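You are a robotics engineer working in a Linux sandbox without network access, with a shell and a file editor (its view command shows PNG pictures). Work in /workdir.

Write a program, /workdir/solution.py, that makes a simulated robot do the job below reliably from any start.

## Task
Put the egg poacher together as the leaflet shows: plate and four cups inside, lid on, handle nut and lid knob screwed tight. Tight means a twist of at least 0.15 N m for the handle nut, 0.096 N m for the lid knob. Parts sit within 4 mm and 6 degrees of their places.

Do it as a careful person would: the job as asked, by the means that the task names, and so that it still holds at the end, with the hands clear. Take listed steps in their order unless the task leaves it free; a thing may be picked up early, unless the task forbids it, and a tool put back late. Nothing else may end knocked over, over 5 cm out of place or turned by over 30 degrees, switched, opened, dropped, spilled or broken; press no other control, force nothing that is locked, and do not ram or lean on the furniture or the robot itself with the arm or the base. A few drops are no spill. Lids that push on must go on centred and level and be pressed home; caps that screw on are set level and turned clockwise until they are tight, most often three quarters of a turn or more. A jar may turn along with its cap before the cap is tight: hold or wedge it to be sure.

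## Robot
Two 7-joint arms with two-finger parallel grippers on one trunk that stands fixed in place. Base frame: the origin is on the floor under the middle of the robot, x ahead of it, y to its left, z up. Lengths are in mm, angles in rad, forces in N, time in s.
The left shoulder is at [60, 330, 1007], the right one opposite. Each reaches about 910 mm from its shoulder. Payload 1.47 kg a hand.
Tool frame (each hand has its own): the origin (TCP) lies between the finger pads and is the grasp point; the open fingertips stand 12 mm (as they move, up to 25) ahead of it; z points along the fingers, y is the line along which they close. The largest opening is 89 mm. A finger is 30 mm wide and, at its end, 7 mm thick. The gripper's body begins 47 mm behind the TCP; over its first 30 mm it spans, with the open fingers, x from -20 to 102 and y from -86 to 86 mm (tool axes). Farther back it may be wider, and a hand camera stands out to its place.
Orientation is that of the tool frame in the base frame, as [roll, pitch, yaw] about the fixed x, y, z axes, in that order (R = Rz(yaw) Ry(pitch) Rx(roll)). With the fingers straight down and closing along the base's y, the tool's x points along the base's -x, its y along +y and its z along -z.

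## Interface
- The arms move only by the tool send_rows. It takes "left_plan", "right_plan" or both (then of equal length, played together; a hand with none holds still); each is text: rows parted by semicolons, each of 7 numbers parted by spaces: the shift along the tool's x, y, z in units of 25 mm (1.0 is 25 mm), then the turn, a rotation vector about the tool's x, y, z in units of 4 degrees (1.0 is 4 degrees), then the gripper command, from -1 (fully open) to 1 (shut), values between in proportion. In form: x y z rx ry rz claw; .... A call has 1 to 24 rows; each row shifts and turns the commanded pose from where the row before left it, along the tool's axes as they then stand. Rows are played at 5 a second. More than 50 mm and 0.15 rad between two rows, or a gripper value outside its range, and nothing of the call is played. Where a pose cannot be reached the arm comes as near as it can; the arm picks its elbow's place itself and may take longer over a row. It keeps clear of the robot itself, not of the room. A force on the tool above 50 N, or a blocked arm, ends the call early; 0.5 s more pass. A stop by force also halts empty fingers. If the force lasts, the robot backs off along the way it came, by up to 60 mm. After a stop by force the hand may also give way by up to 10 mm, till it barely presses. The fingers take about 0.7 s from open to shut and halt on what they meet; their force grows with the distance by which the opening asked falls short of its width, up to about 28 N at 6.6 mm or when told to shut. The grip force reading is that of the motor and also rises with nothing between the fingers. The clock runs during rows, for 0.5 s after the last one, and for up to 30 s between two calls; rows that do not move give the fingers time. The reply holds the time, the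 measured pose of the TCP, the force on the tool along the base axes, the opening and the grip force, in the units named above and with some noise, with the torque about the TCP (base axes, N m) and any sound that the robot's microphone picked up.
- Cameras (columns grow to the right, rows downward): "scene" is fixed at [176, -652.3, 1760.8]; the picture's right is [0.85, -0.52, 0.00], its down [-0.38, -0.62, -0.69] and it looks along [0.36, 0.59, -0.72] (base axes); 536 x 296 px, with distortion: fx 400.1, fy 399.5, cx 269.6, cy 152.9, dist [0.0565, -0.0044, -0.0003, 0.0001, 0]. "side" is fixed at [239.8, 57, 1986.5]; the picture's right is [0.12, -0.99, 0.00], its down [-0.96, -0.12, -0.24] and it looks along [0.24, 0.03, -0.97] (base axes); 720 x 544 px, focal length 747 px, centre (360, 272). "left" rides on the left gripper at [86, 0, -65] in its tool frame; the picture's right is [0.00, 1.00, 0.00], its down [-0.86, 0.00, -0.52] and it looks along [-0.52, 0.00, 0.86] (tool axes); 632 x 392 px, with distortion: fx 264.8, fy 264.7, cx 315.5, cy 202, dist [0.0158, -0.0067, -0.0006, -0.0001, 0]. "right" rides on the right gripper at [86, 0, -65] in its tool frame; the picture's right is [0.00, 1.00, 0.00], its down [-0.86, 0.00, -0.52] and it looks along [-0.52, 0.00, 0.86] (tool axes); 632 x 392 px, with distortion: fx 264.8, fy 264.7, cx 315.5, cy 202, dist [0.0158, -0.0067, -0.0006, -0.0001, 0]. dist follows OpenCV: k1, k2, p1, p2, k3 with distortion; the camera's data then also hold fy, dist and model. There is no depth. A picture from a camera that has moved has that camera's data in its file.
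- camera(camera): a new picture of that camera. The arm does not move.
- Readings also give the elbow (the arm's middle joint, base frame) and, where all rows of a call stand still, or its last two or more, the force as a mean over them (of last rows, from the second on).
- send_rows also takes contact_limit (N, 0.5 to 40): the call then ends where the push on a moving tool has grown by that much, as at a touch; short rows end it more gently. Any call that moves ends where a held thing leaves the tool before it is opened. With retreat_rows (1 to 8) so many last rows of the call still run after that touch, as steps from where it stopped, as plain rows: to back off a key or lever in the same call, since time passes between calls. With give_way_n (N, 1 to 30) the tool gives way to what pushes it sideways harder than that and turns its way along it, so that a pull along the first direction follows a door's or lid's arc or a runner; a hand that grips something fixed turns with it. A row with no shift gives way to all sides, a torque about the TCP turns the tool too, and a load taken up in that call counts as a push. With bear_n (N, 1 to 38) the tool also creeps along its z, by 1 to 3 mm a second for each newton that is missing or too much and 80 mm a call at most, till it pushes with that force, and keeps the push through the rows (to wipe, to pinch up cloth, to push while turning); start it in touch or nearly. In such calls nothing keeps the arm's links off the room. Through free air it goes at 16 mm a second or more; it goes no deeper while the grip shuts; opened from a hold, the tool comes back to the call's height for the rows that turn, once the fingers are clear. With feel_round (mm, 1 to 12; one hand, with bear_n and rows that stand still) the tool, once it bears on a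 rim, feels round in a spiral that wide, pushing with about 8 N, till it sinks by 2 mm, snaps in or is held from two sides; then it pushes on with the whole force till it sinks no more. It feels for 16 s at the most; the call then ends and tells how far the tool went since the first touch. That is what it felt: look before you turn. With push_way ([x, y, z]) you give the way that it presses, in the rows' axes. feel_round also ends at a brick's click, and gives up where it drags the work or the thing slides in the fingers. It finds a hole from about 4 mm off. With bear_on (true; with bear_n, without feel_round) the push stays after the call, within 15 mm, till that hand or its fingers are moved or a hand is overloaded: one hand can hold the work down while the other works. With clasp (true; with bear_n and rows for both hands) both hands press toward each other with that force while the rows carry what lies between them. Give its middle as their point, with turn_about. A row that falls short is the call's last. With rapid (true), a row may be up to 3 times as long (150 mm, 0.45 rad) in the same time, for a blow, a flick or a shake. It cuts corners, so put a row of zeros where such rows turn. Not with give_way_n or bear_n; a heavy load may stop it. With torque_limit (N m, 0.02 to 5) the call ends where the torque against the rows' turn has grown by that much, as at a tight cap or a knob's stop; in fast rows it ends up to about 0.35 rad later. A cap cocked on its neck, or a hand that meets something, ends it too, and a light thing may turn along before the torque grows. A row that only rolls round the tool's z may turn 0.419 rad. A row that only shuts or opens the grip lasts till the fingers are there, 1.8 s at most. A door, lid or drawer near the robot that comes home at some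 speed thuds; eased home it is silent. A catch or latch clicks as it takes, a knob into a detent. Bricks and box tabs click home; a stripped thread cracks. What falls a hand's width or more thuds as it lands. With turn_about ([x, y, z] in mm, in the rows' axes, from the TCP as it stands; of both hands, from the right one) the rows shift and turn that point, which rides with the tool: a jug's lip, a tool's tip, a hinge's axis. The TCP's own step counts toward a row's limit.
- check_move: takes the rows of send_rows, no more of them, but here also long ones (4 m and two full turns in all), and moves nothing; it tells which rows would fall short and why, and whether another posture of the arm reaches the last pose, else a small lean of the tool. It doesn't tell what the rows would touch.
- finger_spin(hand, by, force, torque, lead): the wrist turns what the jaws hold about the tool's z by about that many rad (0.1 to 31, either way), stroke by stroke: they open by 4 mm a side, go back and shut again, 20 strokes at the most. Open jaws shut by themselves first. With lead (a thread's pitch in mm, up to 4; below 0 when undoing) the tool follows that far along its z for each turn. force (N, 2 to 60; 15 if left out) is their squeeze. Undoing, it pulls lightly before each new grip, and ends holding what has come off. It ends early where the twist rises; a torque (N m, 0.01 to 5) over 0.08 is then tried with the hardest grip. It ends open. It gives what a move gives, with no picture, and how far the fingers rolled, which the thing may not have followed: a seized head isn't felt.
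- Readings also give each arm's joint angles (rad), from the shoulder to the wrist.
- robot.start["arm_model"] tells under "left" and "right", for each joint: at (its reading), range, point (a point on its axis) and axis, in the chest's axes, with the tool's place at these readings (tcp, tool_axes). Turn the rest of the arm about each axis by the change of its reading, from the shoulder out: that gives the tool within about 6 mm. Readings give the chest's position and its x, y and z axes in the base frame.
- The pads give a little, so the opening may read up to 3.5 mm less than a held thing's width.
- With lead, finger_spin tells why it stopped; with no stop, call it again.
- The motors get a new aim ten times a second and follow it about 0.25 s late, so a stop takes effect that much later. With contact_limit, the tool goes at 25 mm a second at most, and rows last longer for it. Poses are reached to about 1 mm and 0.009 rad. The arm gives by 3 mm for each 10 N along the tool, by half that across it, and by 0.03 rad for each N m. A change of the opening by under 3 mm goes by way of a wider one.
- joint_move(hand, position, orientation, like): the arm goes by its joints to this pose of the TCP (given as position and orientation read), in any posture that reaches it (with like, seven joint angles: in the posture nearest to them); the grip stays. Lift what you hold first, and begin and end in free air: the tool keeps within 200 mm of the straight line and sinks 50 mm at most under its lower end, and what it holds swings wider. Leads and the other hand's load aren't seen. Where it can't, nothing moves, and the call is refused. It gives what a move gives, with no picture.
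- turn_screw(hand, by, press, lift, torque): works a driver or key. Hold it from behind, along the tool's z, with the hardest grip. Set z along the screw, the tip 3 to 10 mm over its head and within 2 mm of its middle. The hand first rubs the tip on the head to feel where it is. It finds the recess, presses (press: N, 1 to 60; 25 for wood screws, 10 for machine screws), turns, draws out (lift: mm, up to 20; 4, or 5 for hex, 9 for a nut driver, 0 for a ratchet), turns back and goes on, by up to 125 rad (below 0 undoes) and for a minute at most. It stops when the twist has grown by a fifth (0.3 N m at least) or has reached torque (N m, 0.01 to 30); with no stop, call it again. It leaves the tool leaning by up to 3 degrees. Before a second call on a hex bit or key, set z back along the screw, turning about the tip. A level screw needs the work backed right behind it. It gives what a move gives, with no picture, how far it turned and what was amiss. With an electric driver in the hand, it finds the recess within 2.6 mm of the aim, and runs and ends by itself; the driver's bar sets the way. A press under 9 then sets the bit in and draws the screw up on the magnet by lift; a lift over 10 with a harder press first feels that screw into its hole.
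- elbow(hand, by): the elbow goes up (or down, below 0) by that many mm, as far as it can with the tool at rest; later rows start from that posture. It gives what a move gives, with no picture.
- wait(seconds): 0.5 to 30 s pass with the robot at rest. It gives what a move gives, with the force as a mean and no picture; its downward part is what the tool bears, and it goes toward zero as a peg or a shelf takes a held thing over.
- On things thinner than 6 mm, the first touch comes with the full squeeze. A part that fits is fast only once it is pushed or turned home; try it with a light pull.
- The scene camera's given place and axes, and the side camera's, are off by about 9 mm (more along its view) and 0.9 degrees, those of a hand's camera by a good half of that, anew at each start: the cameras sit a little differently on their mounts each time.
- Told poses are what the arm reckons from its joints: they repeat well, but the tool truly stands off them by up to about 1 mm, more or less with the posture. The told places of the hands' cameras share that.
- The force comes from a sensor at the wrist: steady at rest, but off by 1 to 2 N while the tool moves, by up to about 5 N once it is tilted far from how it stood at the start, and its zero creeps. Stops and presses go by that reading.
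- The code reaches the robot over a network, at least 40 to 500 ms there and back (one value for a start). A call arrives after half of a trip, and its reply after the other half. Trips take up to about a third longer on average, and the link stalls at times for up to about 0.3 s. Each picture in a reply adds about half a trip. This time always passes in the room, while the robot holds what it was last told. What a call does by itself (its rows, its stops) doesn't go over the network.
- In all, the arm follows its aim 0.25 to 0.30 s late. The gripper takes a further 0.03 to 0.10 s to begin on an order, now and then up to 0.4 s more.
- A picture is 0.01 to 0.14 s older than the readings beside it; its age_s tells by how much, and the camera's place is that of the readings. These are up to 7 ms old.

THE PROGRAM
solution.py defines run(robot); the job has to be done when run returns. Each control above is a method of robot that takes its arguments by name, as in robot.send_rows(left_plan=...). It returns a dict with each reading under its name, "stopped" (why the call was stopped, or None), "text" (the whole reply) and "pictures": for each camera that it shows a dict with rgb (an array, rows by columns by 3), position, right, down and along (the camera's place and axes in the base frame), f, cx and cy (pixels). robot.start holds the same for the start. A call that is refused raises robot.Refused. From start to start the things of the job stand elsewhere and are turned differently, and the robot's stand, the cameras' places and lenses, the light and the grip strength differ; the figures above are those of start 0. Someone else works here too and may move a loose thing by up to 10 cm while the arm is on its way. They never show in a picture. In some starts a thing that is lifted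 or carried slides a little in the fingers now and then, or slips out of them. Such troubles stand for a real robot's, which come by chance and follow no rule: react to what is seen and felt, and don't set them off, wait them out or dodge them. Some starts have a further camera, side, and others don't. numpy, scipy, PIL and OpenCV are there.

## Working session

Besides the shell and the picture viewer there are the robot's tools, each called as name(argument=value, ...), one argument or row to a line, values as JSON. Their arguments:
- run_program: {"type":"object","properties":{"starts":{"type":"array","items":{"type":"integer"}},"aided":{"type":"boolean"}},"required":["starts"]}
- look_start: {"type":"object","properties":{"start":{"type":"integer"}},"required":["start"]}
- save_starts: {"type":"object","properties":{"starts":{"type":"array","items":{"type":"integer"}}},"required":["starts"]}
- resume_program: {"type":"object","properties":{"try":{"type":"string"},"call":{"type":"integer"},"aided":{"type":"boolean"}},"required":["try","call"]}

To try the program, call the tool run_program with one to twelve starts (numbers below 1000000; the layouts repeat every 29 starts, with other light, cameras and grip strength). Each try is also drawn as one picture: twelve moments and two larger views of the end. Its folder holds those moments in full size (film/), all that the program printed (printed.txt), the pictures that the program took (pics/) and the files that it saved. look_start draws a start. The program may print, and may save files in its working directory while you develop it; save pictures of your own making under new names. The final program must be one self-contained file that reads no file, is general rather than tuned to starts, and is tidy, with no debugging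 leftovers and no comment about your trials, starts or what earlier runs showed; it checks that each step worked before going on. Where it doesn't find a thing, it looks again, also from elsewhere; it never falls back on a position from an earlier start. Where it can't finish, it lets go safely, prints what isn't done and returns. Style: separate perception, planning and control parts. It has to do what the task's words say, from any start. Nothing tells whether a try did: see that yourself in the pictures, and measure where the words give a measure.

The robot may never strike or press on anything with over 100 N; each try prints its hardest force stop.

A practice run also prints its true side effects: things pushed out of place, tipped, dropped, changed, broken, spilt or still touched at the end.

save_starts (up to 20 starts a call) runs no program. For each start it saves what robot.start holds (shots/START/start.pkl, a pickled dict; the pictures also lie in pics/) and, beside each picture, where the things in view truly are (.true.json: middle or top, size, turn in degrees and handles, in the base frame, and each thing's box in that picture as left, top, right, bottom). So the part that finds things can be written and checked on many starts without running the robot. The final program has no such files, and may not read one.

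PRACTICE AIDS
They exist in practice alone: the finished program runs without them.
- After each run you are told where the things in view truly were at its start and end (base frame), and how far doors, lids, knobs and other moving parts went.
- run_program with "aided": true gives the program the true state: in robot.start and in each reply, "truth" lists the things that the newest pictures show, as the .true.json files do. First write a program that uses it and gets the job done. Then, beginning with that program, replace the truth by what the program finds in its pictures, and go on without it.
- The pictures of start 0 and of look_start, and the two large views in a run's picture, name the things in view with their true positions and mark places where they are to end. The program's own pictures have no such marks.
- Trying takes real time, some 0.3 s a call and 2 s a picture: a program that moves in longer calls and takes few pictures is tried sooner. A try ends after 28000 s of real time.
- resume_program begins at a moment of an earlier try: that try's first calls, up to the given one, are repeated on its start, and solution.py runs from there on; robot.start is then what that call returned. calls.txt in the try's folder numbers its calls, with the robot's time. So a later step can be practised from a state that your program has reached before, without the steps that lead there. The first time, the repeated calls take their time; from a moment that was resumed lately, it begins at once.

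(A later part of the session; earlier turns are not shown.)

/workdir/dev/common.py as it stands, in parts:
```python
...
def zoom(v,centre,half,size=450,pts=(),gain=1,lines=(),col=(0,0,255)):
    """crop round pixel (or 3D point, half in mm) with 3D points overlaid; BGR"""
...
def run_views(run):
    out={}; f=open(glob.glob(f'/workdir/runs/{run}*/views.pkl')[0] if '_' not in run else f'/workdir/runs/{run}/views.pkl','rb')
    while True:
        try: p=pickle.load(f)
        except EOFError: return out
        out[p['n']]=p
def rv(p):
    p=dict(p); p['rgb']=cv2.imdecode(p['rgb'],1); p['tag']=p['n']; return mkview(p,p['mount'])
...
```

```bash
cd /workdir/dev; cat parts/10_view.py parts/11_fit.py
```

```text
# ======================================================================================
# Perception: pictures, the board and the cameras' mounts
# ======================================================================================

def pose_from(change):
    return Pose(change[:3], rotation(change[3:6]))


class View:
    """A hand camera's picture with the place it was taken from."""

    def __init__(self, picture, opening, mount=np.zeros(6)):
        self.rgb = cv2.GaussianBlur(picture["rgb"].astype(np.float32), (0, 0), 0.7)
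        self.focal = np.array([picture["f"], picture.get("fy", picture["f"])])
        self.centre = np.array([picture["cx"], picture["cy"]])
        self.distortion = np.array(picture.get("dist", np.zeros(5)), float)
        axes = np.array([picture["right"], picture["down"], picture["along"]]).T
        self.told = Pose(picture["position"], Rotation.from_matrix(axes).as_matrix())
        self.tool, self.opening = self.told @ CAMERA_ON_TOOL.inverse(), opening
        self.screen, self._fields = None, {}
        self.remount(mount)

    def remount(self, mount):
        """Applies the camera's measured offset from its told place."""
        self.camera = self.told @ pose_from(mount)
        self.clear = np.ones(self.rgb.shape[:2], np.uint8)
        for corners in finger_outlines(self.opening):
            cv2.fillConvexPoly(self.clear, cv2.convexHull(np.int32(self.project(self.tool @ corners))), 0)
        self.clear = cv2.erode(self.clear, np.ones((7, 7), np.uint8), borderValue=0)

    def project(self, points, camera=None):
        camera = camera or self.camera
        local = (points - camera.p) @ camera.R
        x, y = np.moveaxis(np.clip(local[..., :2] / np.maximum(local[..., 2:], 1), -1.6, 1.6), -1, 0)
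        k1, k2, p1, p2, k3 = self.distortion
        r2 = x * x + y * y
        gain = 1 + r2 * (k1 + r2 * (k2 + r2 * k3))
        return self.centre + self.focal * np.stack([x * gain + 2 * p1 * x * y + p2 * (r2 + 2 * x * x),
                                                    y * gain + 2 * p2 * x * y + p1 * (r2 + 2 * y * y)], -1)

    def sample(self, image, pixels):
        """Values at pixel positions; zero outside the picture."""
        grid = np.float32(pixels).reshape(len(pixels), -1, 2)
        return cv2.remap(image, grid, None, cv2.INTER_LINEAR).reshape(pixels.shape[:-1] + image.shape[2:])

    def shows(self, pixels):
        return self.sample(self.clear, pixels) > 0

    def behind(self, screen):
        """The same view, knowing what stands in the way."""
        twin = copy.copy(self)
        twin.screen = screen
        return twin

    def sees(self, points):
        hidden = self.screen.hides(points, self.camera.p) if self.screen else np.False_
        return self.shows(self.project(points)) & ~hidden

    def across(self, points, tangents):
        """The pixels of edge points, and the picture's unit normals to the edge there."""
        pixels = self.project(points)
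        along = unit(self.project(points + 0.5 * tangents) - pixels)
        return pixels, along[..., ::-1] * [1, -1]

    def profiles(self, pixels, normals, offsets):
        """Colours along the normals, averaged over three pixels of the edge."""
        line = pixels[:, None] + offsets[:, None] * normals[:, None]
        along = normals[:, None, ::-1] * [-1, 1]
        return sum(self.sample(self.rgb, line + k * along) for k in (-1, 0, 1)) / 3

    def edge_field(self, blur):
        if blur not in self._fields:
            self._fields[blur] = widened(self.edge_field(0), blur) if blur else thin_edges(self.rgb)
        return self._fields[blur]


def thin_edges(rgb):
    """Edges of any contrast, as vectors of twice their normal's angle."""
    root = np.sqrt(rgb + 10)
    du, dv = (cv2.Sobel(root, -1, *order) / 8 for order in ((1, 0), (0, 1)))
    uu, vv, uv = ((a * b).sum(2) for a, b in ((du, du), (dv, dv), (du, dv)))
    power = uu + vv
    crest = power / (cv2.dilate(power, np.ones((3, 3))) + 1e-9)
    weight = crest / (power + 0.01 + 4 * np.median(np.append(power[power > 0], 0)))
    return np.float32(np.dstack([(uu - vv) * weight, 2 * uv * weight]))


def widened(field, blur):
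    return cv2.GaussianBlur(field, (0, 0), blur) * np.float32(np.hypot(1, blur))


def doubled(normals):
    return np.float32(np.stack([normals[:, 0] ** 2 - normals[:, 1] ** 2, 2 * normals.prod(1)], -1))


def refined_peaks(values, index):
    """The sub-sample place of each row's peak at that index."""
    rows, index = np.arange(len(values)), np.clip(index, 1, values.shape[1] - 2)
    before, at, after = (values[rows, index + k] for k in (-1, 0, 1))
    return index + np.clip(0.5 * (after - before) / np.maximum(2 * at - before - after, 1e-6), -1, 1)


class Grid:
    """A level raster; its rows run along x."""

    def __init__(self, low, high, step):
        self.xy = np.stack(np.meshgrid(*(np.arange(a, b + 1e-6, step) for a, b in zip(low[:2], high[:2])), indexing="ij"), -1)

    def points(self, z=0.0):
        return np.dstack([self.xy, np.broadcast_to(z, self.xy.shape[:2])])

    def average(self, views, measure, z):
        """The mean over the views of a measure of what they show at that height (channels last)."""
        total, count = 0.0, 0.3
        for view in views:
            pixels = view.project(self.points(z))
            shown = view.shows(pixels)[..., None]
            total, count = total + shown * np.atleast_3d(measure(view.sample(view.rgb, pixels))), count + shown
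        return np.float32(total / count)


def correlate(image, template):
    return sum(cv2.filter2D(image[..., k].copy(), -1, np.float32(layer), borderType=cv2.BORDER_CONSTANT)
               for k, layer in enumerate(np.moveaxis(np.atleast_3d(template), 2, 0)))


def find_board(views):
    """Rough pose of the board's top: the place where blue fills its outline and wood borders it."""
    grid, window = Grid((200, -900), (1150, 900), 6), Grid((-510, -510), (510, 510), 6).points()
    blue = grid.average(views, lambda rgb: 1.0 * (warmth(rgb) < -0.03) - (warmth(rgb) > 0.2), USUAL_BOARD_HEIGHT)
    best = (-np.inf, None)
    for yaw in np.arange(-90, 90, 2) * DEG:
        outside = (abs(window @ rotation(Z * yaw))[..., :2] - BOARD_HALF).max(-1)
        fits = correlate(blue, np.sign(-outside) * (abs(outside) < 36))
        if fits.max() > best[0]:
            best = (fits.max(), Pose.upright(grid.points(USUAL_BOARD_HEIGHT).reshape(-1, 3)[fits.argmax()], yaw))
    return best[1]


def board_edges(view, board, reach):
    """Points of the board's top edge (its own frame), with the pixel and normal of the step to wood."""
    points, outward = [], []
    for axis, sign in itertools.product((0, 1), (1, -1)):
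        run = np.arange(20 - BOARD_HALF[1 - axis], BOARD_HALF[1 - axis] - 20, 5)
        points += [sign * BOARD_HALF[axis] * np.eye(3)[axis] + np.outer(run, np.eye(3)[1 - axis])]
        outward += [np.tile(sign * np.eye(3)[axis], (len(run), 1))]
    points, outward = np.vstack(points), np.vstack(outward) @ board.R.T
    pixels, normals = view.across(board @ points, np.cross(outward, Z))
    offsets = np.arange(-reach - 4, reach + 4.1, 0.5)
    colours = view.profiles(pixels, normals, offsets)
    blueness = colours[..., 2] - 0.45 * colours[..., 0]
    step = blueness[:, 7:-9] - blueness[:, 9:-7]
    index, rows = step.argmax(1), np.arange(len(step))
    found = pixels + (0.5 * refined_peaks(step, index) - reach)[:, None] * normals
    good = (view.shows(found) & (warmth(colours[rows, index]) < 0) & (warmth(colours[rows, index + 16]) > 0.2)
            & (((view.camera.p - board @ points) * outward).sum(1) < 0))
    return points[good], found[good], normals[good]


def finger_outline(view, tool):
    """Points of the open fingers' outline (tool frame), with their pixels and normals for that pose of the tool."""
    lines = np.array([line * [1, sign, 1] + FINGER_OFFSET for line in OPEN_FINGER_EDGES for sign in (1, -1)])
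    points = np.linspace(lines[:, 0], lines[:, 1], 8).reshape(-1, 3)
    return points, *view.across(tool @ points, np.tile(unit(lines[:, 1] - lines[:, 0]), (8, 1)) @ tool.R.T)


def finger_edges(view, reach):
    """Points of the open fingers' outline (tool frame), with the pixel and normal of the edge seen."""
    points, pixels, normals = finger_outline(view, view.tool)
    colours = view.profiles(pixels, normals, np.arange(-reach - 0.5, reach + 0.6, 0.5))
    step = norm(colours[:, 2:] - colours[:, :-2])
    found = pixels + (0.5 * refined_peaks(step, step.argmax(1)) - reach)[:, None] * normals
    good = (step.max(1) > 12) & (pixels[:, 1] < len(view.rgb) - reach - 3)
    return points[good], found[good], normals[good]


def axial_correction(views):
    """The motion of the camera along and about the tool's axis that puts the fingers where the views show them."""
    slips = [Pose.upright(z * Z, yaw * DEG) for z in np.arange(-24, 24.1, 0.75) for yaw in np.arange(-2, 2.1, 0.5)]
    best = max(slips, key=lambda slip: sum(edge_scores(view, *finger_outline(view, view.tool @ slip)[1:], 2).sum()
                                           for view in views))
    return views[0].tool @ (views[0].tool @ best).inverse()


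def calibrate(views, board):
    """One camera's offset on its mount and the board's pose, or None if the views do not bear them out.

    The views differ in heading only, which ties the camera to the tool's axis; the open
    fingers tie it along that axis.
    """
    guess = np.zeros(12)
    for reach in (24, 10, 5):
        guess = refined_calibration(views, board, guess, reach)
    correction = axial_correction(views)
    mount, board = views[0].told.inverse() @ correction @ views[0].camera, correction @ board
    guess[:6] = *mount.p, *rotvec(mount.R)
    for reach in (6, 4, 3):
        guess = refined_calibration(views, board, guess, reach, with_fingers=True)
    board = board @ pose_from(guess[6:])
    shown = min(sum(len(board_edges(view, board, 1)[0]) for view in views) / 150,
                np.mean([edge_scores(view, *finger_outline(view, view.tool)[1:]) for view in views]) / 0.4)
    return (guess[:6], board.shifted(BOARD_BEVEL * Z)) if shown > 1 else None


def refined_calibration(views, board, guess, reach, with_fingers=False):
    """Improves a guess at the offsets of the camera and the board from the edges within that many pixels."""
    for view in views:
        view.remount(guess[:6])
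    edges = [board_edges(view, board @ pose_from(guess[6:]), reach) for view in views]
    edges += [finger_edges(view, reach) for view in views if with_fingers]

    def misses(x):
        frames = [board @ pose_from(x[6:])] * len(views) + [view.tool for view in views]
        return np.concatenate([((view.project(frame @ points, view.told @ pose_from(x)) - found) * normals).sum(1)
                               for view, frame, (points, found, normals) in zip(2 * views, frames, edges)])

    guess = robust_solution(misses, guess, np.array([6, 6, 6, 0.01, 0.01, 0.01, 30, 30, 30, 0.003, 0.003, 0.05]), reach / 8)
    for view in views:
        view.remount(guess[:6])
    return guess


def robust_solution(misses, guess, spread, scale, rounds=4):
    """Gauss-Newton on pixel misses with outliers played down, and a prior of that spread about zero."""
    for _ in range(rounds):
        miss = misses(guess)
        slopes = np.array([misses(guess + 1e-3 * d) - miss for d in np.diag(spread)]) / 1e-3
        weighted = slopes / (1 + (miss / scale) ** 2)
        guess = guess - spread * np.linalg.solve(weighted @ slopes.T + np.eye(len(guess)),
                                                 weighted @ miss + guess / spread)
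    return guess
# ======================================================================================
# Perception: fitting shapes to pictures
# ======================================================================================

CHANCE_MATCH = 0.12


def edge_scores(view, pixels, normals, blur=0):
    """How well the picture shows edges with those normals at one or more sets of pixels; 1 at best."""
    return np.einsum("...nk,nk->...n", view.sample(view.edge_field(blur), pixels), doubled(normals))


def visible_edges(views, shape, pose):
    """For each view that shows some of the shape's edges: the view, their points and their tangents."""
    for view in views:
        points, tangents = shape.edges(pose.inverse() @ view.camera.p)
        shown = view.sees(pose @ points) if len(points) else []
        if sum(shown) > 3:
            yield view, pose @ points[shown], tangents[shown] @ pose.R.T


def match(views, shape, pose, blur=0):
    """The share of the shape's edge points that the views show at that pose, and how many there are."""
    scores = [edge_scores(view, *view.across(*edges), blur) for view, *edges in visible_edges(views, shape, pose)]
    count = sum(len(s) for s in scores) + 10
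    return sum(s.sum() for s in scores) / count, count


def evidence(score, count):
    """How many more edge points are matched than by chance."""
    return (score - CHANCE_MATCH) * count


def nearest_edges(view, points, tangents, reach):
    """Which edge points have an edge of the picture near them, with its pixel and normal."""
    pixels, normals = view.across(points, tangents)
    offsets = np.arange(-reach - 0.5, reach + 0.6, 0.5)
    colours = view.profiles(pixels, normals, offsets)
    step = norm(colours[:, 2:] - colours[:, :-2])
    peaks = np.zeros_like(step)
    peaks[:, 1:-1] = step[:, 1:-1] * (step[:, 1:-1] >= np.maximum(step[:, 2:], step[:, :-2]))
    index = (np.sqrt(peaks) / (1 + (offsets[1:-1] / (0.6 * reach)) ** 2)).argmax(1)
    good = peaks[np.arange(len(index)), index] > 4
    found = pixels + (0.5 * refined_peaks(step, index) - reach)[:, None] * normals
    return points[good], found[good], normals[good]


class Fit:
    """Fits a shape to the edges in some views, starting from a guessed pose.

    `spread` tells how unsure the guess is: three shifts (mm) and three turns (degrees) along
    and about the axes of `frame`, which is by default level and at the shape's middle.
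    """

    def __init__(self, views, shape, guess, spread, frame=None):
        self.views, self.shape, self.guess = views, shape, guess
        self.frame = frame or Pose(guess @ shape.middle)
        self.spread = np.maximum(spread, 0.01) * np.repeat([1, DEG], 3)
        self.change = np.zeros(6)
        self.score, self.count = 0.0, 0

    def _motion(self, change):
        return self.frame @ pose_from(change) @ self.frame.inverse()

    pose = property(lambda self: self._motion(self.change) @ self.guess)
    evidence = property(lambda self: evidence(self.score, self.count))
    strayed = property(lambda self: norm(self.change / self.spread) > 4)

    def _take_best(self, steps, blur):
        """Makes the best of these changes, and gives them all, ranked."""
        total, self.count = np.zeros(len(steps)), 10
        undo = self._motion(self.change).inverse()
        nudges = [self._motion(self.change + 1e-3 * d) @ undo for d in np.eye(6)]
        for view, points, tangents in visible_edges(self.views, self.shape, self.pose):
            pixels, normals = view.across(points, tangents)
            slopes = np.array([view.project(nudge @ points) for nudge in nudges]) - pixels
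            shifts = np.tensordot(np.float32(steps), np.float32(slopes / 1e-3), 1)
            total += edge_scores(view, np.float32(pixels) + shifts, normals, blur).sum(1)
            self.count += len(points)
        order = np.argsort(0.002 * (((self.change + steps) / self.spread) ** 2).sum(1) - total / self.count)
        self.change, self.score = self.change + steps[order[0]], total[order[0]] / self.count
        return steps[order]

    def scan(self, axes=(0, 1), blur=1, count=25):
        """Tries a lattice of changes in those components, out to twice their spread."""
        steps = np.zeros((count ** len(axes), 6))
        steps[:, axes] = list(itertools.product(np.linspace(-2, 2, count), repeat=len(axes)))
        self._take_best(steps * self.spread, blur)
        return self

    def search(self, blurs=(2, 1, 1, 0), tries=400):
        """Tries random changes, ever closer round the best ones and on ever sharper edges."""
        random, factor = np.random.default_rng(0), np.diag(self.spread)
        for blur in blurs:
            steps = random.standard_normal((tries, 6)) @ factor.T
            steps[0] = 0
            best = self._take_best(steps, blur)[:tries // 16]
            best = (best - best[0]) / self.spread
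            factor = self.spread[:, None] * np.linalg.cholesky(0.6 * best.T @ best / len(best) + 1e-3 * np.eye(6))
        return self

    def polish(self, reaches=(2.5, 2.0)):
        """Draws the shape onto the nearest edges, to a fraction of a pixel."""
        for reach in reaches:
            undo = self._motion(self.change).inverse()
            seen = [(view, *nearest_edges(view, points, tangents, reach))
                    for view, points, tangents in visible_edges(self.views, self.shape, self.pose)]

            def misses(change):
                motion = self._motion(change) @ undo
                return np.concatenate([np.zeros(0)] + [((view.project(motion @ points) - found) * normals).sum(1)
                                                       for view, points, found, normals in seen]) / 2

            self.change = robust_solution(misses, self.change, self.spread, reach / 8, rounds=3)
        self.score, self.count = match(self.views, self.shape, self.pose)
        return self
```

```bash
cd /workdir/dev; cat parts/12_find.py parts/32_look.py
```

```text
WORTH_A_LOOK, STILL_THERE, FOUND, BEYOND_DOUBT = 0.15, 0.2, 0.24, 0.35


def template(part, yaw, step):
    """A part as seen from above, centred on its body: two channels of edges and one of colour."""
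    half = step * np.ceil((norm(part.box - part.body.middle).max() + 15) / step)
    layers = np.zeros((int(2 * half / step) + 1,) * 2 + (3,), np.float32)
    pose = Pose.upright((half, half, 0), yaw) @ Pose(-part.body.middle)
    points, tangents = part.edges(part.middle + (1, 1, 3000))
    level = (abs(points[:, 2] - part.outline) < 8) & (abs(tangents[:, 2]) < 0.5)
    rows, columns, _ = np.int32(np.round(pose @ points[level] / step)).T
    np.add.at(layers[..., :2], (rows, columns), doubled((tangents[level] @ pose.R.T)[:, :2] * [1, -1]) / level.sum())
    inside = cv2.fillConvexPoly(np.zeros(layers.shape[:2], np.uint8),
                                cv2.convexHull(np.int32(np.round(pose @ part.body.surface / step))[:, 1::-1].copy()), 1)
    around = abs(cv2.distanceTransform(1 - inside, cv2.DIST_L2, 3) * step - 10) < 5
    layers[..., 2] = inside / inside.sum() - around / around.sum()
    return layers


def likely_places(views, part, scene, near, reach, count):
    """Upright poses of the body's middle where the views look most like that part, the best first."""
    step = 2.5
    grid = Grid(near - reach, near + reach, step)
    colour = part.colour or (lambda rgb: np.zeros(rgb.shape[:2]))
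    seen = grid.average(views, lambda rgb: np.dstack([widened(thin_edges(rgb), 1), colour(rgb)]),
                        scene.ground(grid.points()) + part.outline - part.box[0, 2])
    yaws = np.arange(0, part.period, 5 * DEG) if part in (HANDLE, PLATE) else [0.0]
    likeness = np.array([correlate(seen, template(part, yaw, step)).ravel() for yaw in yaws])
    points = grid.points().reshape(-1, 3)
    best = distinct_best(np.where(scene.may_hold(points), likeness.max(0), -1), points, count, part.body.span / 2)
    return [Pose.upright(points[i], yaws[likeness[:, i].argmax()]) for i in best]


def spun(views, part, pose):
    """The poses, turned about the part's axis, at which its features show best."""
    if part.features is None:
        return [pose]
    radius = norm(np.cross(part.features.surface, part.axis)).max()
    poses = [pose @ Pose(R=rotation(part.axis * angle))
             for angle in np.linspace(0, part.period, int(part.period * radius / 2.5), endpoint=False)]
    scores = np.array([evidence(*match(views, part.features, p, 1)) for p in poses])
    peaks = np.flatnonzero((scores >= np.maximum(np.roll(scores, 1), np.roll(scores, -1))))
    return [poses[i] for i in sorted(peaks, key=lambda i: -scores[i])[:3] if scores[i] >= scores.max() - 0.4 * np.ptp(scores)]


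def ways_up(part, tilts, yaw=0.0):
    """Poses with the body's middle at the origin, at each of the tilts in each of its directions."""
    return [Pose.upright(0 * X, yaw + turn) @ Pose(R=rotation(tilt * DEG * Y)) @ Pose(-part.body.middle)
            for tilt, count in tilts for turn in full_circle(count)]


def resting_poses(views, part, place, scene):
    """The likeliest ways for the part's body to lie on the counter near that place, and all level ones."""
    footprint, fits = place @ (1.2 * (part.body.surface - part.body.middle)), []
    for height, pose in itertools.product(np.unique(scene.ground_with_ribs(footprint)), ways_up(part, part.tilts, place.yaw)):
        start = pose.shifted(place.at_height(height - (pose @ part.body.surface)[:, 2].min()).p)
        fit = Fit(views, part.body, start, (8, 8, 0, 0, 0, 2.5))
        fits.append(fit.scan((0, 1, 5), count=17) if part is HANDLE else fit.scan())
    fits.sort(key=lambda fit: -fit.evidence)
    return [fit.pose for rank, fit in enumerate(fits) if rank < 4 or stands_level(part, fit.pose)]


def perched_poses(views, part, near, scene):
    """The likeliest ways for the part's body to lie on or against other things near that point."""
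    relief, coarse, found = scene.relief(), Shape(part.body.span / 22, *part.body.solids), []
    spots = Grid(near - 130, near + 130, min(part.body.span / 8, 5)).points().reshape(-1, 3)
    spots = spots[cKDTree(scene.points[:, :2]).query(spots[:, :2])[0] < part.span / 2]
    step, steepest = (18, 180) if part.body.span < 100 else (7, 49)
    tilts = ([(tilt, 60) for tilt in range(-steepest, steepest + 1, step)] if part is HANDLE else
             [(tilt, max(1, round(360 / step * np.sin(tilt * DEG)))) for tilt in range(0, steepest + 1, step)])
    for pose in ways_up(part, tilts) if len(spots) else []:
        bulk = pose @ thinned(part.surface, 150) * (0.9, 0.9, 1)
        places = spots + np.outer((relief.under(spots[:, None] + bulk) - bulk[:, 2]).max(1), Z)
        if part.colour:
            body = places[:, None] + 0.8 * (pose @ thinned(part.body.surface, 12))
            shade = sum(part.colour(view.sample(view.rgb, view.project(body))).sum(1) for view in views)
            places = places[np.argsort(-shade)[:len(places) // 4 + 1]]
        total, count = np.zeros(len(places)), 30
        for view in views:
            points, tangents = coarse.edges(pose.shifted(near).inverse() @ view.camera.p)
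            pixels = view.project(places[:, None] + pose @ points)
            normals = view.across(near + pose @ points, tangents @ pose.R.T)[1]
            total, count = total + edge_scores(view, pixels, normals, 2).sum(1), count + len(points)
        found += [(total[i] / count, pose.shifted(places[i])) for i in distinct_best(total, places, 3, 25)]
    found.sort(key=lambda entry: -entry[0])
    fits = [Fit(views, coarse, pose, (3, 3, 4, step / 2, step / 2, step / 2)).search((3, 2, 2, 1, 1, 0))
            for _, pose in itertools.islice((entry for entry in found if not scene.has(part, entry[1])), 40)]
    return [fit.pose for fit in sorted(fits, key=lambda fit: -fit.evidence * scene.plausibility(part, fit.pose))[:4]]


def thinned(points, count):
    return points[np.random.default_rng(0).permutation(len(points))[:count]]


def distinct_best(scores, points, count, apart):
    """The indices of the best scores whose points are that far apart."""
    scores = scores.copy()
    for _ in range(count):
        best = scores.argmax()
        scores[level_distance(points, points[best]) < apart] = -np.inf
        yield best


def stands_level(part, pose):
    return abs(pose.R[2] @ part.axis) > 1 - 1e-9


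def close_fits(views, part, guess):
    """Fits of the whole part, from a guess at how its body lies."""
    sway = min(5.0, 250 / part.body.span)
    spread = np.array([1.2, 1.2, 0.3, 0, 0, sway] if stands_level(part, guess) else [1.5, 1.5, 2, sway, sway, sway])
    pose = Fit(views, part.body, guess, spread).search().polish().pose
    if part is HANDLE:
        return [handle_fit(views, pose)]
    return [Fit(views, part, turned, np.r_[spread[:3], np.maximum(spread[3:] / 2, 4 * abs(turned.R @ part.axis))],
                Pose(pose @ part.body.middle)).search((1, 1, 0)).polish() for turned in spun(views, part, pose)]


def handle_fit(views, rough):
    """Fits the handle from its steel eye outwards, as that shows more exactly than its wooden grip."""
    eyes = [Fit(views, HANDLE.features, rough @ Pose(R=rotation(roll * X)), (3, 4, 4, 5, 1.5, 1.5), rough).scan((0, 1, 2), count=13)
            for roll in full_circle(12) / 2]
    eyes = [fit.search().polish() for fit in sorted(eyes, key=lambda fit: -fit.evidence)[:4]]
    pose = max(eyes, key=lambda fit: fit.evidence).pose
    if chamfer_on_top(views, pose):
        pose = pose @ Pose(R=rotation(np.pi * X))
    return Fit(views, HANDLE, pose, (0.2, 0.2, 0.2, 0.7, 2, 2), pose).search((1, 1, 0)).polish()


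def chamfer_on_top(views, pose):
    """Whether the handle is the other way up: its faces differ only in the chamfer that widens its hole below."""
    votes, strip = 0.0, Grid((6, -5), (9.75, 5), 0.25)
    for view, face in itertools.product(views, (1, -1)):
        facing = face * pose.z @ unit(view.camera.p - pose.p)
        points = pose @ np.array([strip.points(7.5 * face) @ rotation(Z * angle) for angle in full_circle(4)])
        if facing > 0.35 and view.sees(points[:, 0, 0]).all():
            shades = np.sqrt(view.sample(view.rgb, view.project(points)) + 10)
            steps = norm(np.median(np.diff(shades, axis=1), 2)) + 1e-6
            half_widths = steps @ strip.xy[1:, 0, 0] / steps.sum(1)
            votes += face * facing ** 2 * np.clip(half_widths.mean() - 7.55, -0.3, 0.3)
    return votes > 0


def identify(views, part, guesses, scene):
    """The best fit of a part, from guesses at how its body lies."""
    fits = [(fit, 1.12 if stands_level(part, guess) else 1) for guess in guesses for fit in close_fits(views, part, guess)]
    return max(fits, key=lambda entry: entry[1] * merit(entry[0], scene))[0]


def merit(fit, scene):
    return evidence(telling_score(fit), fit.count) * scene.plausibility(fit.shape, fit.pose)


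def best_views(views, point, count=3):
    showing = [view for view in views if view.sees(point + 15 * towards(full_circle(4))).all()]
    return sorted(showing, key=lambda view: norm(view.camera.p - point))[:count]


def colour_share(views, part, pose):
    """How much of the part's colour the views show where its body would be; middling if they hardly show it."""
    points = pose @ part.body.surface
    colours = np.vstack([view.sample(view.rgb, view.project(points))[view.sees(points)] for view in views])
    return np.append(np.where(unclipped(colours), part.colour(colours), 0.22), np.full(len(points) // 8, 0.3)).mean()


def telling_score(fit):
    """The score of a fitted part, marked down if its telltale edges fall short of the others."""
    centre, scores = fit.pose @ fit.shape.holds[0].centre, [np.full(20, fit.score)]
    for view, points, tangents in visible_edges(fit.views, fit.shape, fit.pose):
        scores.append(edge_scores(view, *view.across(points, tangents))[norm(points - centre) < fit.shape.telltale])
    return min(fit.score, 1.4 * np.concatenate(scores).mean())


def certainty(fit):
    """How sure it is that a fitted part is really there, by the weaker of its edges and its colour."""
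    return min(telling_score(fit), colour_share(fit.views, fit.shape, fit.pose) if fit.shape.colour else 1)


def find_leaflet(views, board):
    """The leaflet's stand, searched for along the back of the board."""
    starts = [board @ Pose((BOARD_HALF[0] + x, y, -BOARD_THICKNESS)) for x in range(0, 80, 15) for y in range(-120, 121, 15)]
    starts.sort(key=lambda pose: -match(views, LEAFLET, pose, 3)[0])
    return max((Fit(views, LEAFLET, pose, (6, 6, 0, 0, 0, 0.5)).search((3, 2, 1, 0)) for pose in starts[:4]),
               key=lambda fit: fit.score)
# ======================================================================================
# Control: travelling and looking
# ======================================================================================

class Mover:
    """Takes the arms across the scene, with the idle one out of the way."""

    def __init__(self, scene, arms):
        self.scene, self.arms = scene, arms

    def travel(self, arm, goal, alone=True):
        for other in self.arms:
            if alone and other is not arm:
                self.go_home(other)
        for attempt in range(4):
            if attempt == 2 or attempt == 0 and not arm.can_follow(arm.through(route(self.scene, arm, goal))):
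                self.untangle(arm)
            nearly_there = attempt and norm(arm.pose.p - goal.p) < 10
            arm.play(arm.through([goal] if nearly_there else route(self.scene, arm, goal)))
            self.check_load(arm)
            if arm.stopped:
                raise Trouble(f"the {arm.side} arm was stopped on its way")
            if norm(arm.pose.p - goal.p) < (8 if attempt else 2.5) and arm.pose.angle_to(goal) < 1.5 * DEG:
                return
            arm.aim = arm.pose
        raise Trouble(f"the {arm.side} arm did not get where it was sent")

    def untangle(self, arm):
        """Brings an arm whose elbow has wandered round back into its preferred posture."""
        arm.move(arm.chain.drawn_in(arm.aim.at_height(arm.home.p[2])))
        for _ in range(2):
            self.check_load(arm)
            with contextlib.suppress(Trouble):
                arm.jump(arm.home)
                break
            arm.move(arm.home)
        self.check_load(arm)

    def go_home(self, arm):
        if not arm.at_home:
            self.travel(arm, arm.home, alone=False)

    def check_load(self, arm):
        for thing in self.scene.riders(arm):
            if arm.opening < arm.grip.hold.width - 4.5:
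                thing.attach(None)
                thing.pose = thing.pose.shifted(min(self.scene.without(thing).relief().shortfall(thing.points), 0) * Z)
                raise Trouble(f"the {thing.part.name} slipped out of the fingers")


def calibrate_camera(arm, rough_board):
    """Turns the hand over the board's end to measure how its camera sits; gives the views and the board's pose."""
    for shift in (-50 * X + 300 * arm.outward, -90 * X + 340 * arm.outward, -70 * X + 200 * arm.outward):
        place, views = rough_board.p + shift + 250 * Z, []
        for twist in np.array([-130, -45, 45, 130]) * DEG:
            arm.move(Pose(place, tool_axes(arm.chain.bearing(place) + twist)))
            views.append(arm.view())
        if result := calibrate(views, rough_board):
            arm.mount, board = result
            return views, board
    raise Trouble("the board was not found")


def survey(arms):
    """Looks over the counter with both hands."""
    views, boards, looking_down = [], [], tool_axes(0, lean_towards(X, 31 * DEG))
    for arm in arms:
        arm.move(arm.aim.at_height(1130))
    for arm in arms:
        arm.jump(Pose(610 * X + 290 * arm.outward + 1220 * Z, looking_down) @ Pose(-CAMERA_ON_TOOL.p))
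        arm.play([arm.aim])
        views.append(arm.view())
    rough_board = find_board(views)
    for arm, overview in zip(arms, views[:]):
        round_views, board = calibrate_camera(arm, rough_board)
        overview.remount(arm.mount)
        arm.move(arm.home)
        views += round_views
        boards.append(board)
    return read_scene(views, Pose.upright(np.mean([board.p for board in boards], 0), np.mean([board.yaw for board in boards])))


class Lookout:
    """Takes the cameras to where they are needed, and keeps the scene up to date."""

    def __init__(self, scene, arms, mover):
        self.scene, self.arms, self.mover = scene, arms, mover
        self.assembly_seen_by, self.searches, self.sure_enough = None, 0, FOUND

    def doubt(self):
        """After a trouble, has the pan measured anew and the next thing looked for more thoroughly."""
        self.assembly_seen_by, self.sure_enough = None, BEYOND_DOUBT

    def _views(self, arm, target, subjects, distance, count):
        views, screen = [], Screen(self.scene.without(*subjects).points)
        arm.asked_opening = arm.FULL_OPENING
        for tool in viewpoints(self.scene, arm, target, screen, distance, count):
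            self.mover.travel(arm, tool)
            views.append(arm.view())
        return views

    def _look_for(self, thing):
        """Looks at the place where a thing was last seen, also from farther off if that leaves doubt; gives its fit."""
        target, views, fit = thing.pose @ (30 * X) if thing.part is HANDLE else thing.middle, [], None
        for distance in (140, 250):
            views += self._views(nearest_arm(self.arms, target), target, [thing], distance + 0.8 * thing.part.box[1, 1], 3)
            fit = refind(views, self.scene, thing) if views else None
            if fit and certainty(fit) > BEYOND_DOUBT:
                break
        return fit

    def _look_closely(self, thing):
        """Follows a loose thing up from where it was last seen until it is in the middle of the views; gives its fit."""
        for _ in range(3):
            expected, fit = thing.middle, self._look_for(thing)
            if fit is None:
                break
            thing.pose = fit.pose
            if level_distance(thing.middle, expected) < 35:
                return fit
        return None

    def _search(self, thing):
        """Looks over the whole counter, each time from elsewhere; gives poses where a closer look may find the thing."""
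        self.searches += 1
        views, others = [], self.scene.without(thing)
        for arm, (x, y) in itertools.product(self.arms, ((-140, 340), (60, 170))):
            target = self.scene.board.p + x * X + y * arm.outward + 70 * towards(2.4 * self.searches)
            views += self._views(arm, target, self.scene.things, 330, 2)
        views = unobstructed(views, self.scene, thing)
        fits = [fit_at(views, thing.part, place, others)
                for place in likely_places(views, thing.part, others, self.scene.middle, WHOLE_COUNTER, 3)]
        poses = [fit.pose for fit in fits if certainty(fit) > WORTH_A_LOOK and not others.has(thing.part, fit.pose)]
        return poses + [Pose(self.scene.the(PAN).middle - thing.part.middle * X)]

    def locate(self, thing):
        """Finds how a loose thing lies, also if it has been moved or has fallen."""
        best, sure_enough, self.sure_enough = (0, thing.pose), self.sure_enough, FOUND
        for searched in range(3):
            for thing.pose in self._search(thing) if searched else [thing.pose]:
                if (fit := self._look_closely(thing)) and certainty(fit) > best[0]:
                    best = (certainty(fit), fit.pose)
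                if best[0] > sure_enough:
                    return
            thing.pose = best[1]
            if searched and best[0]:
                return
        raise Trouble(f"the {thing.part.name} was not found")

    def confirm(self, arm, thing, spread):
        """Checks in one picture that a thing is still there, and corrects its pose."""
        fit = track([arm.view()], self.scene, thing, spread)
        if fit.count > 30:
            if certainty(fit) < STILL_THERE:
                raise Trouble(f"the {thing.part.name} is not where it was")
            thing.pose = fit.pose

    def in_hand(self, arm, thing):
        """Measures how a thing sits between the fingers; gives the view."""
        view = arm.view()
        fit = track_in_hand(view, self.scene, thing, Pose(thing.pose @ arm.grip.centre, arm.pose.R))
        if fit.score < 0.18:
            raise Trouble(f"the {thing.part.name} has shifted too far in the fingers")
        thing.pose = fit.pose
        return view

    def confirm_assembly(self, view):
        fit = assembly_fit([view], self.scene, (1, 1, 0.3, 0, 0, 0.5)).search().polish()
        if fit.count > 150 and fit.score < 0.12:
            raise Trouble("the pan is not where it was")

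    def measure_assembly(self, arm, target):
        """Measures where the pan stands, with a close look at that point of it; gives the views."""
        pan = self.scene.the(PAN)
        local = pan.pose.inverse() @ target
        for distance in (185, 300, 185, 185):
            target = pan.pose @ local
            views = self._views(arm, target, [pan] + self.scene.riders(pan), distance, 3)
            fit = refind_assembly(views, self.scene)
            if fit.score > 0.2:
                pan.pose = fit.pose
                if distance < 200 and level_distance(pan.pose @ local, target) < 40:
                    self.assembly_seen_by = arm
                    return views
        raise Trouble("the pan was not found")
```

```bash
cd /workdir/dev; cat > t1.py <<'E'
from common import *; from lib import *
V=run_views('025_start120')
rows=[]
for ns in ([31,32,33],[34,35,36],[161,162,163]):
    c=(400,20,755) if ns[0]<100 else (368,-13,755)
    rows.append(np.hstack([zoom(rv(V[n]),c,50,400) for n in ns]))
cv2.imwrite('o.png',np.vstack(rows))
E
./py t1.py
```

```text
(no output)
```

View /workdir/dev/o.png

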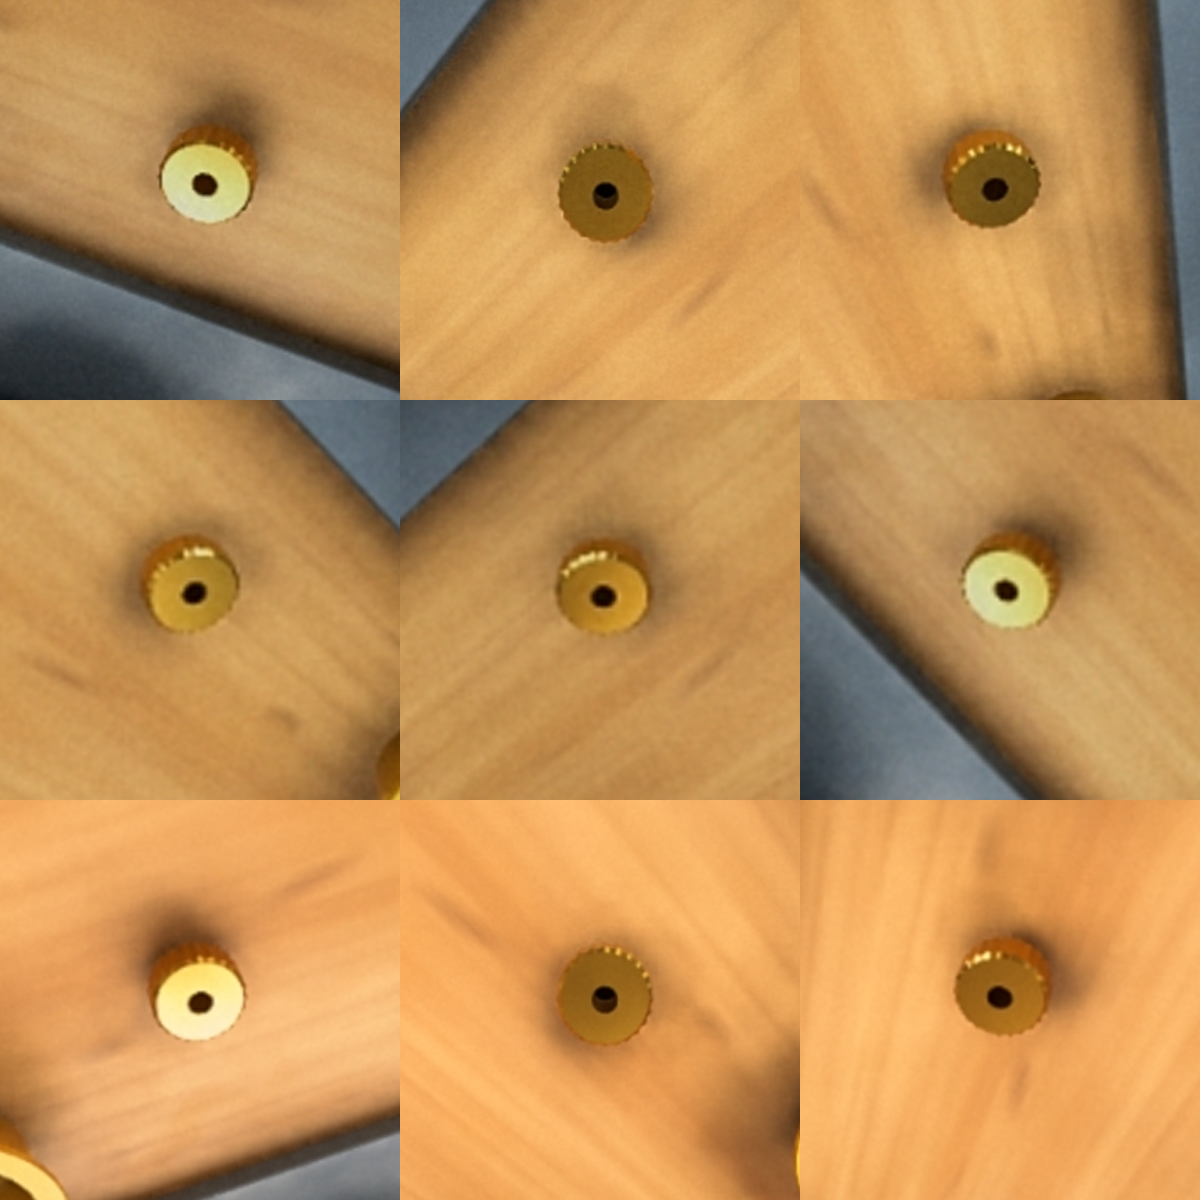

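```bash
cd /workdir/runs; grep -H "calibrate\|board \[" 025_start*/log.txt | cut -c1-200; cat ../dev/t_cal2.py
```

```text
025_start116/log.txt:  16/  6 calibrate (array([6.3, 1.6, 1.4]), array([643.5,  78.7, 749.3]))
025_start116/log.txt:  25/ 10 calibrate (array([-0.6, -2. ,  5.1]), array([645.8,  80.6, 750. ]))
025_start116/log.txt:  26/ 10 board [644.6  79.7 749.6] y-0 t0.0 [array([-1.3, -1.2, -0. ]), array([0.6, 0.4, 0.5])]
025_start117/log.txt:  16/  6 calibrate (array([ 0.9, -2. , -4.5]), array([696.2, 129.4, 748.9]))
025_start117/log.txt:  25/ 10 calibrate (array([2.5, 4.7, 3.1]), array([694.9, 131.1, 750.7]))
025_start117/log.txt:  26/ 10 board [695.6 130.3 749.8] y0 t0.0 [array([ 1.7, -1.1,  0.1]), array([-0.5,  0.9,  0.4])]
025_start118/log.txt:  16/  6 calibrate (array([-5.4, -1.4,  7.5]), array([594.5,  80.9, 749.8]))
025_start118/log.txt:  25/ 10 calibrate (array([-6.7,  0.6,  1.5]), array([595.6,  79.6, 750.1]))
025_start118/log.txt:  26/ 10 board [595.   80.2 749.9] y-0 t0.0 [array([-0.2,  2. , -0.1]), array([ 0. , -0.9,  0.2])]
025_start119/log.txt:  16/  6 calibrate (array([ 1. , -2.1, -4.1]), array([596.7,  31. , 750. ]))
025_start119/log.txt:  25/ 10 calibrate (array([ 8.3,  4.6, -1.2]), array([595.2,  30.2, 749.9]))
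025_start119/log.txt:  26/ 10 board [596.   30.6 750. ] y-0 t0.0 [array([1.5, 1. , 0. ]), array([-0.6, -0.2,  0.3])]
025_start120/log.txt:  16/  6 calibrate (array([1.6, 5.4, 7.5]), array([595.4,  29.4, 749.2]))
025_start120/log.txt:  25/ 10 calibrate (array([ 0.4,  0.9, 11.9]), array([595.7,  31.6, 750.4]))
025_start120/log.txt:  26/ 10 board [595.5  30.5 749.8] y-0 t0.0 [array([ 1.1, -0.1, -1.6]), array([0.2, 0.7, 0. ])]
025_start121/log.txt:  16/  6 calibrate (array([-1.8,  2.4, -4.5]), array([646.2, -20. , 749.1]))
025_start121/log.txt:  25/ 10 calibrate (array([-5.1,  2.8, -2.3]), array([644.1, -19.4, 750.8]))
025_start121/log.txt:  26/ 10 board [645.1 -19.7 749.9] y-0 t0.0 [array([ 2. , -0.4, -0.1]), array([-0.7,  0.6,  0.6])]
025_start122/log.txt:  16/  6 calibrate (array([-5.7,  2.6,  8. ]), array([596.5, -69.9, 750.2]))
025_start122/log.txt:  25/ 10 calibrate (array([0.2, 2.3, 5.5]), array([595.2, -69.9, 749.8]))
025_start122/log.txt:  26/ 10 board [595.9 -69.9 750. ] y-0 t0.0 [array([1.6, 0.3, 0. ]), array([-0.5,  0.1,  0.2])]
025_start123/log.txt:  16/  6 calibrate (array([ 3. , -5.1, -1.2]), array([594.9,  30.2, 750.8]))
025_start123/log.txt:  25/ 10 calibrate (array([0.7, 2. , 3.1]), array([594.5,  29.2, 750.3]))
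025_start123/log.txt:  26/ 10 board [594.7  29.7 750.6] y-0 t0.0 [array([-0.5,  1.6, -0.2]), array([ 0.1, -0.5,  0.1])]
025_start124/log.txt:  16/  6 calibrate (array([ 4.4, -1.3, -7.5]), array([646.7, -18.4, 749.7]))
025_start124/log.txt:  25/ 10 calibrate (array([ 2.9,  3.7, -6.7]), array([644.7, -20.2, 749.4]))
025_start124/log.txt:  26/ 10 board [645.7 -19.3 749.6] y0 t0.0 [array([ 1.8,  1.1, -0.1]), array([-0.9, -0. ,  0.3])]
025_start125/log.txt:  16/  6 calibrate (array([ 4.8, -1.3, -8.4]), array([596.1,  77.5, 749.6]))
025_start125/log.txt:  25/ 10 calibrate (array([-5.5, -1.4, 10.6]), array([595.6,  80.4, 750. ]))
025_start125/log.txt:  26/ 10 board [595.9  78.9 749.8] y-0 t0.0 [array([ 0.6, -1.3, -0.1]), array([0.3, 0.6, 0.1])]
025_start126/log.txt:  16/  6 calibrate (array([ 1.8, -0.7, -0.1]), array([597.4, -69.5, 749.2]))
025_start126/log.txt:  25/ 10 calibrate (array([ 0.6,  0.6, -3.6]), array([594.6, -69.4, 750.3]))
025_start126/log.txt:  26/ 10 board [596.  -69.4 749.7] y0 t0.0 [array([ 2.2,  0.7, -0.1]), array([-0.5,  0.7,  0.1])]
025_start127/log.txt:  16/  6 calibrate (array([-4.7,  6. ,  7.5]), array([646.1, -20.3, 750.5]))
025_start127/log.txt:  25/ 10 calibrate (array([ 6.5, -2.8,  0.4]), array([645.2, -18.7, 750.1]))
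025_start127/log.txt:  26/ 10 board [645.6 -19.5 750.3] y-0 t0.0 [array([ 1.4, -1.3, -0.1]), array([-0.3,  0.6,  0.2])]
from lib import *; from common import *; import sys
k,n=map(int,sys.argv[1].split('/')); zs=[]; Q=[]
for run in runs(sys.argv[2])[k::n]:
    P=first_views(run); 
    for p in P: p['mount']=np.zeros(6)
    vs=[rv(p) for p in P]; rough=find_board(vs[:2])
    for side,views in (('L',vs[2:6]),('R',vs[6:10])):
        mount,board=calibrate(views,rough); Q.append((sum(len(board_edges(view, board.shifted(-BOARD_BEVEL*Z), 1)[0]) for view in views),np.mean([edge_scores(view, *finger_outline(view, view.tool)[1:]) for view in views]),np.mean([edge_scores(view, *finger_outline(view, view.tool.backed(3))[1:]) for view in views])))
        fe=[finger_edges(v,3) for v in views]; fm=np.concatenate([((v.project(v.tool@p)-f)*nn).sum(1) for v,(p,f,nn) in zip(views,fe)])
        zs.append(board.p[2]-750)
        if abs(zs[-1])>0.9 or len(sys.argv)>3: print(run,side,'z%.1f'%zs[-1],mount[:3].round(1),(mount[3:]/DEG).round(2),'fing',(abs(fm)<1).sum(),len(fm),'op',[p['opening'] for p in P[2:]][(side=='R')*4],flush=True)
print(len(zs),'mean %.2f sd %.2f'%(np.mean(zs),np.std(zs)))
print(np.min(Q,0),np.max(Q,0))
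```

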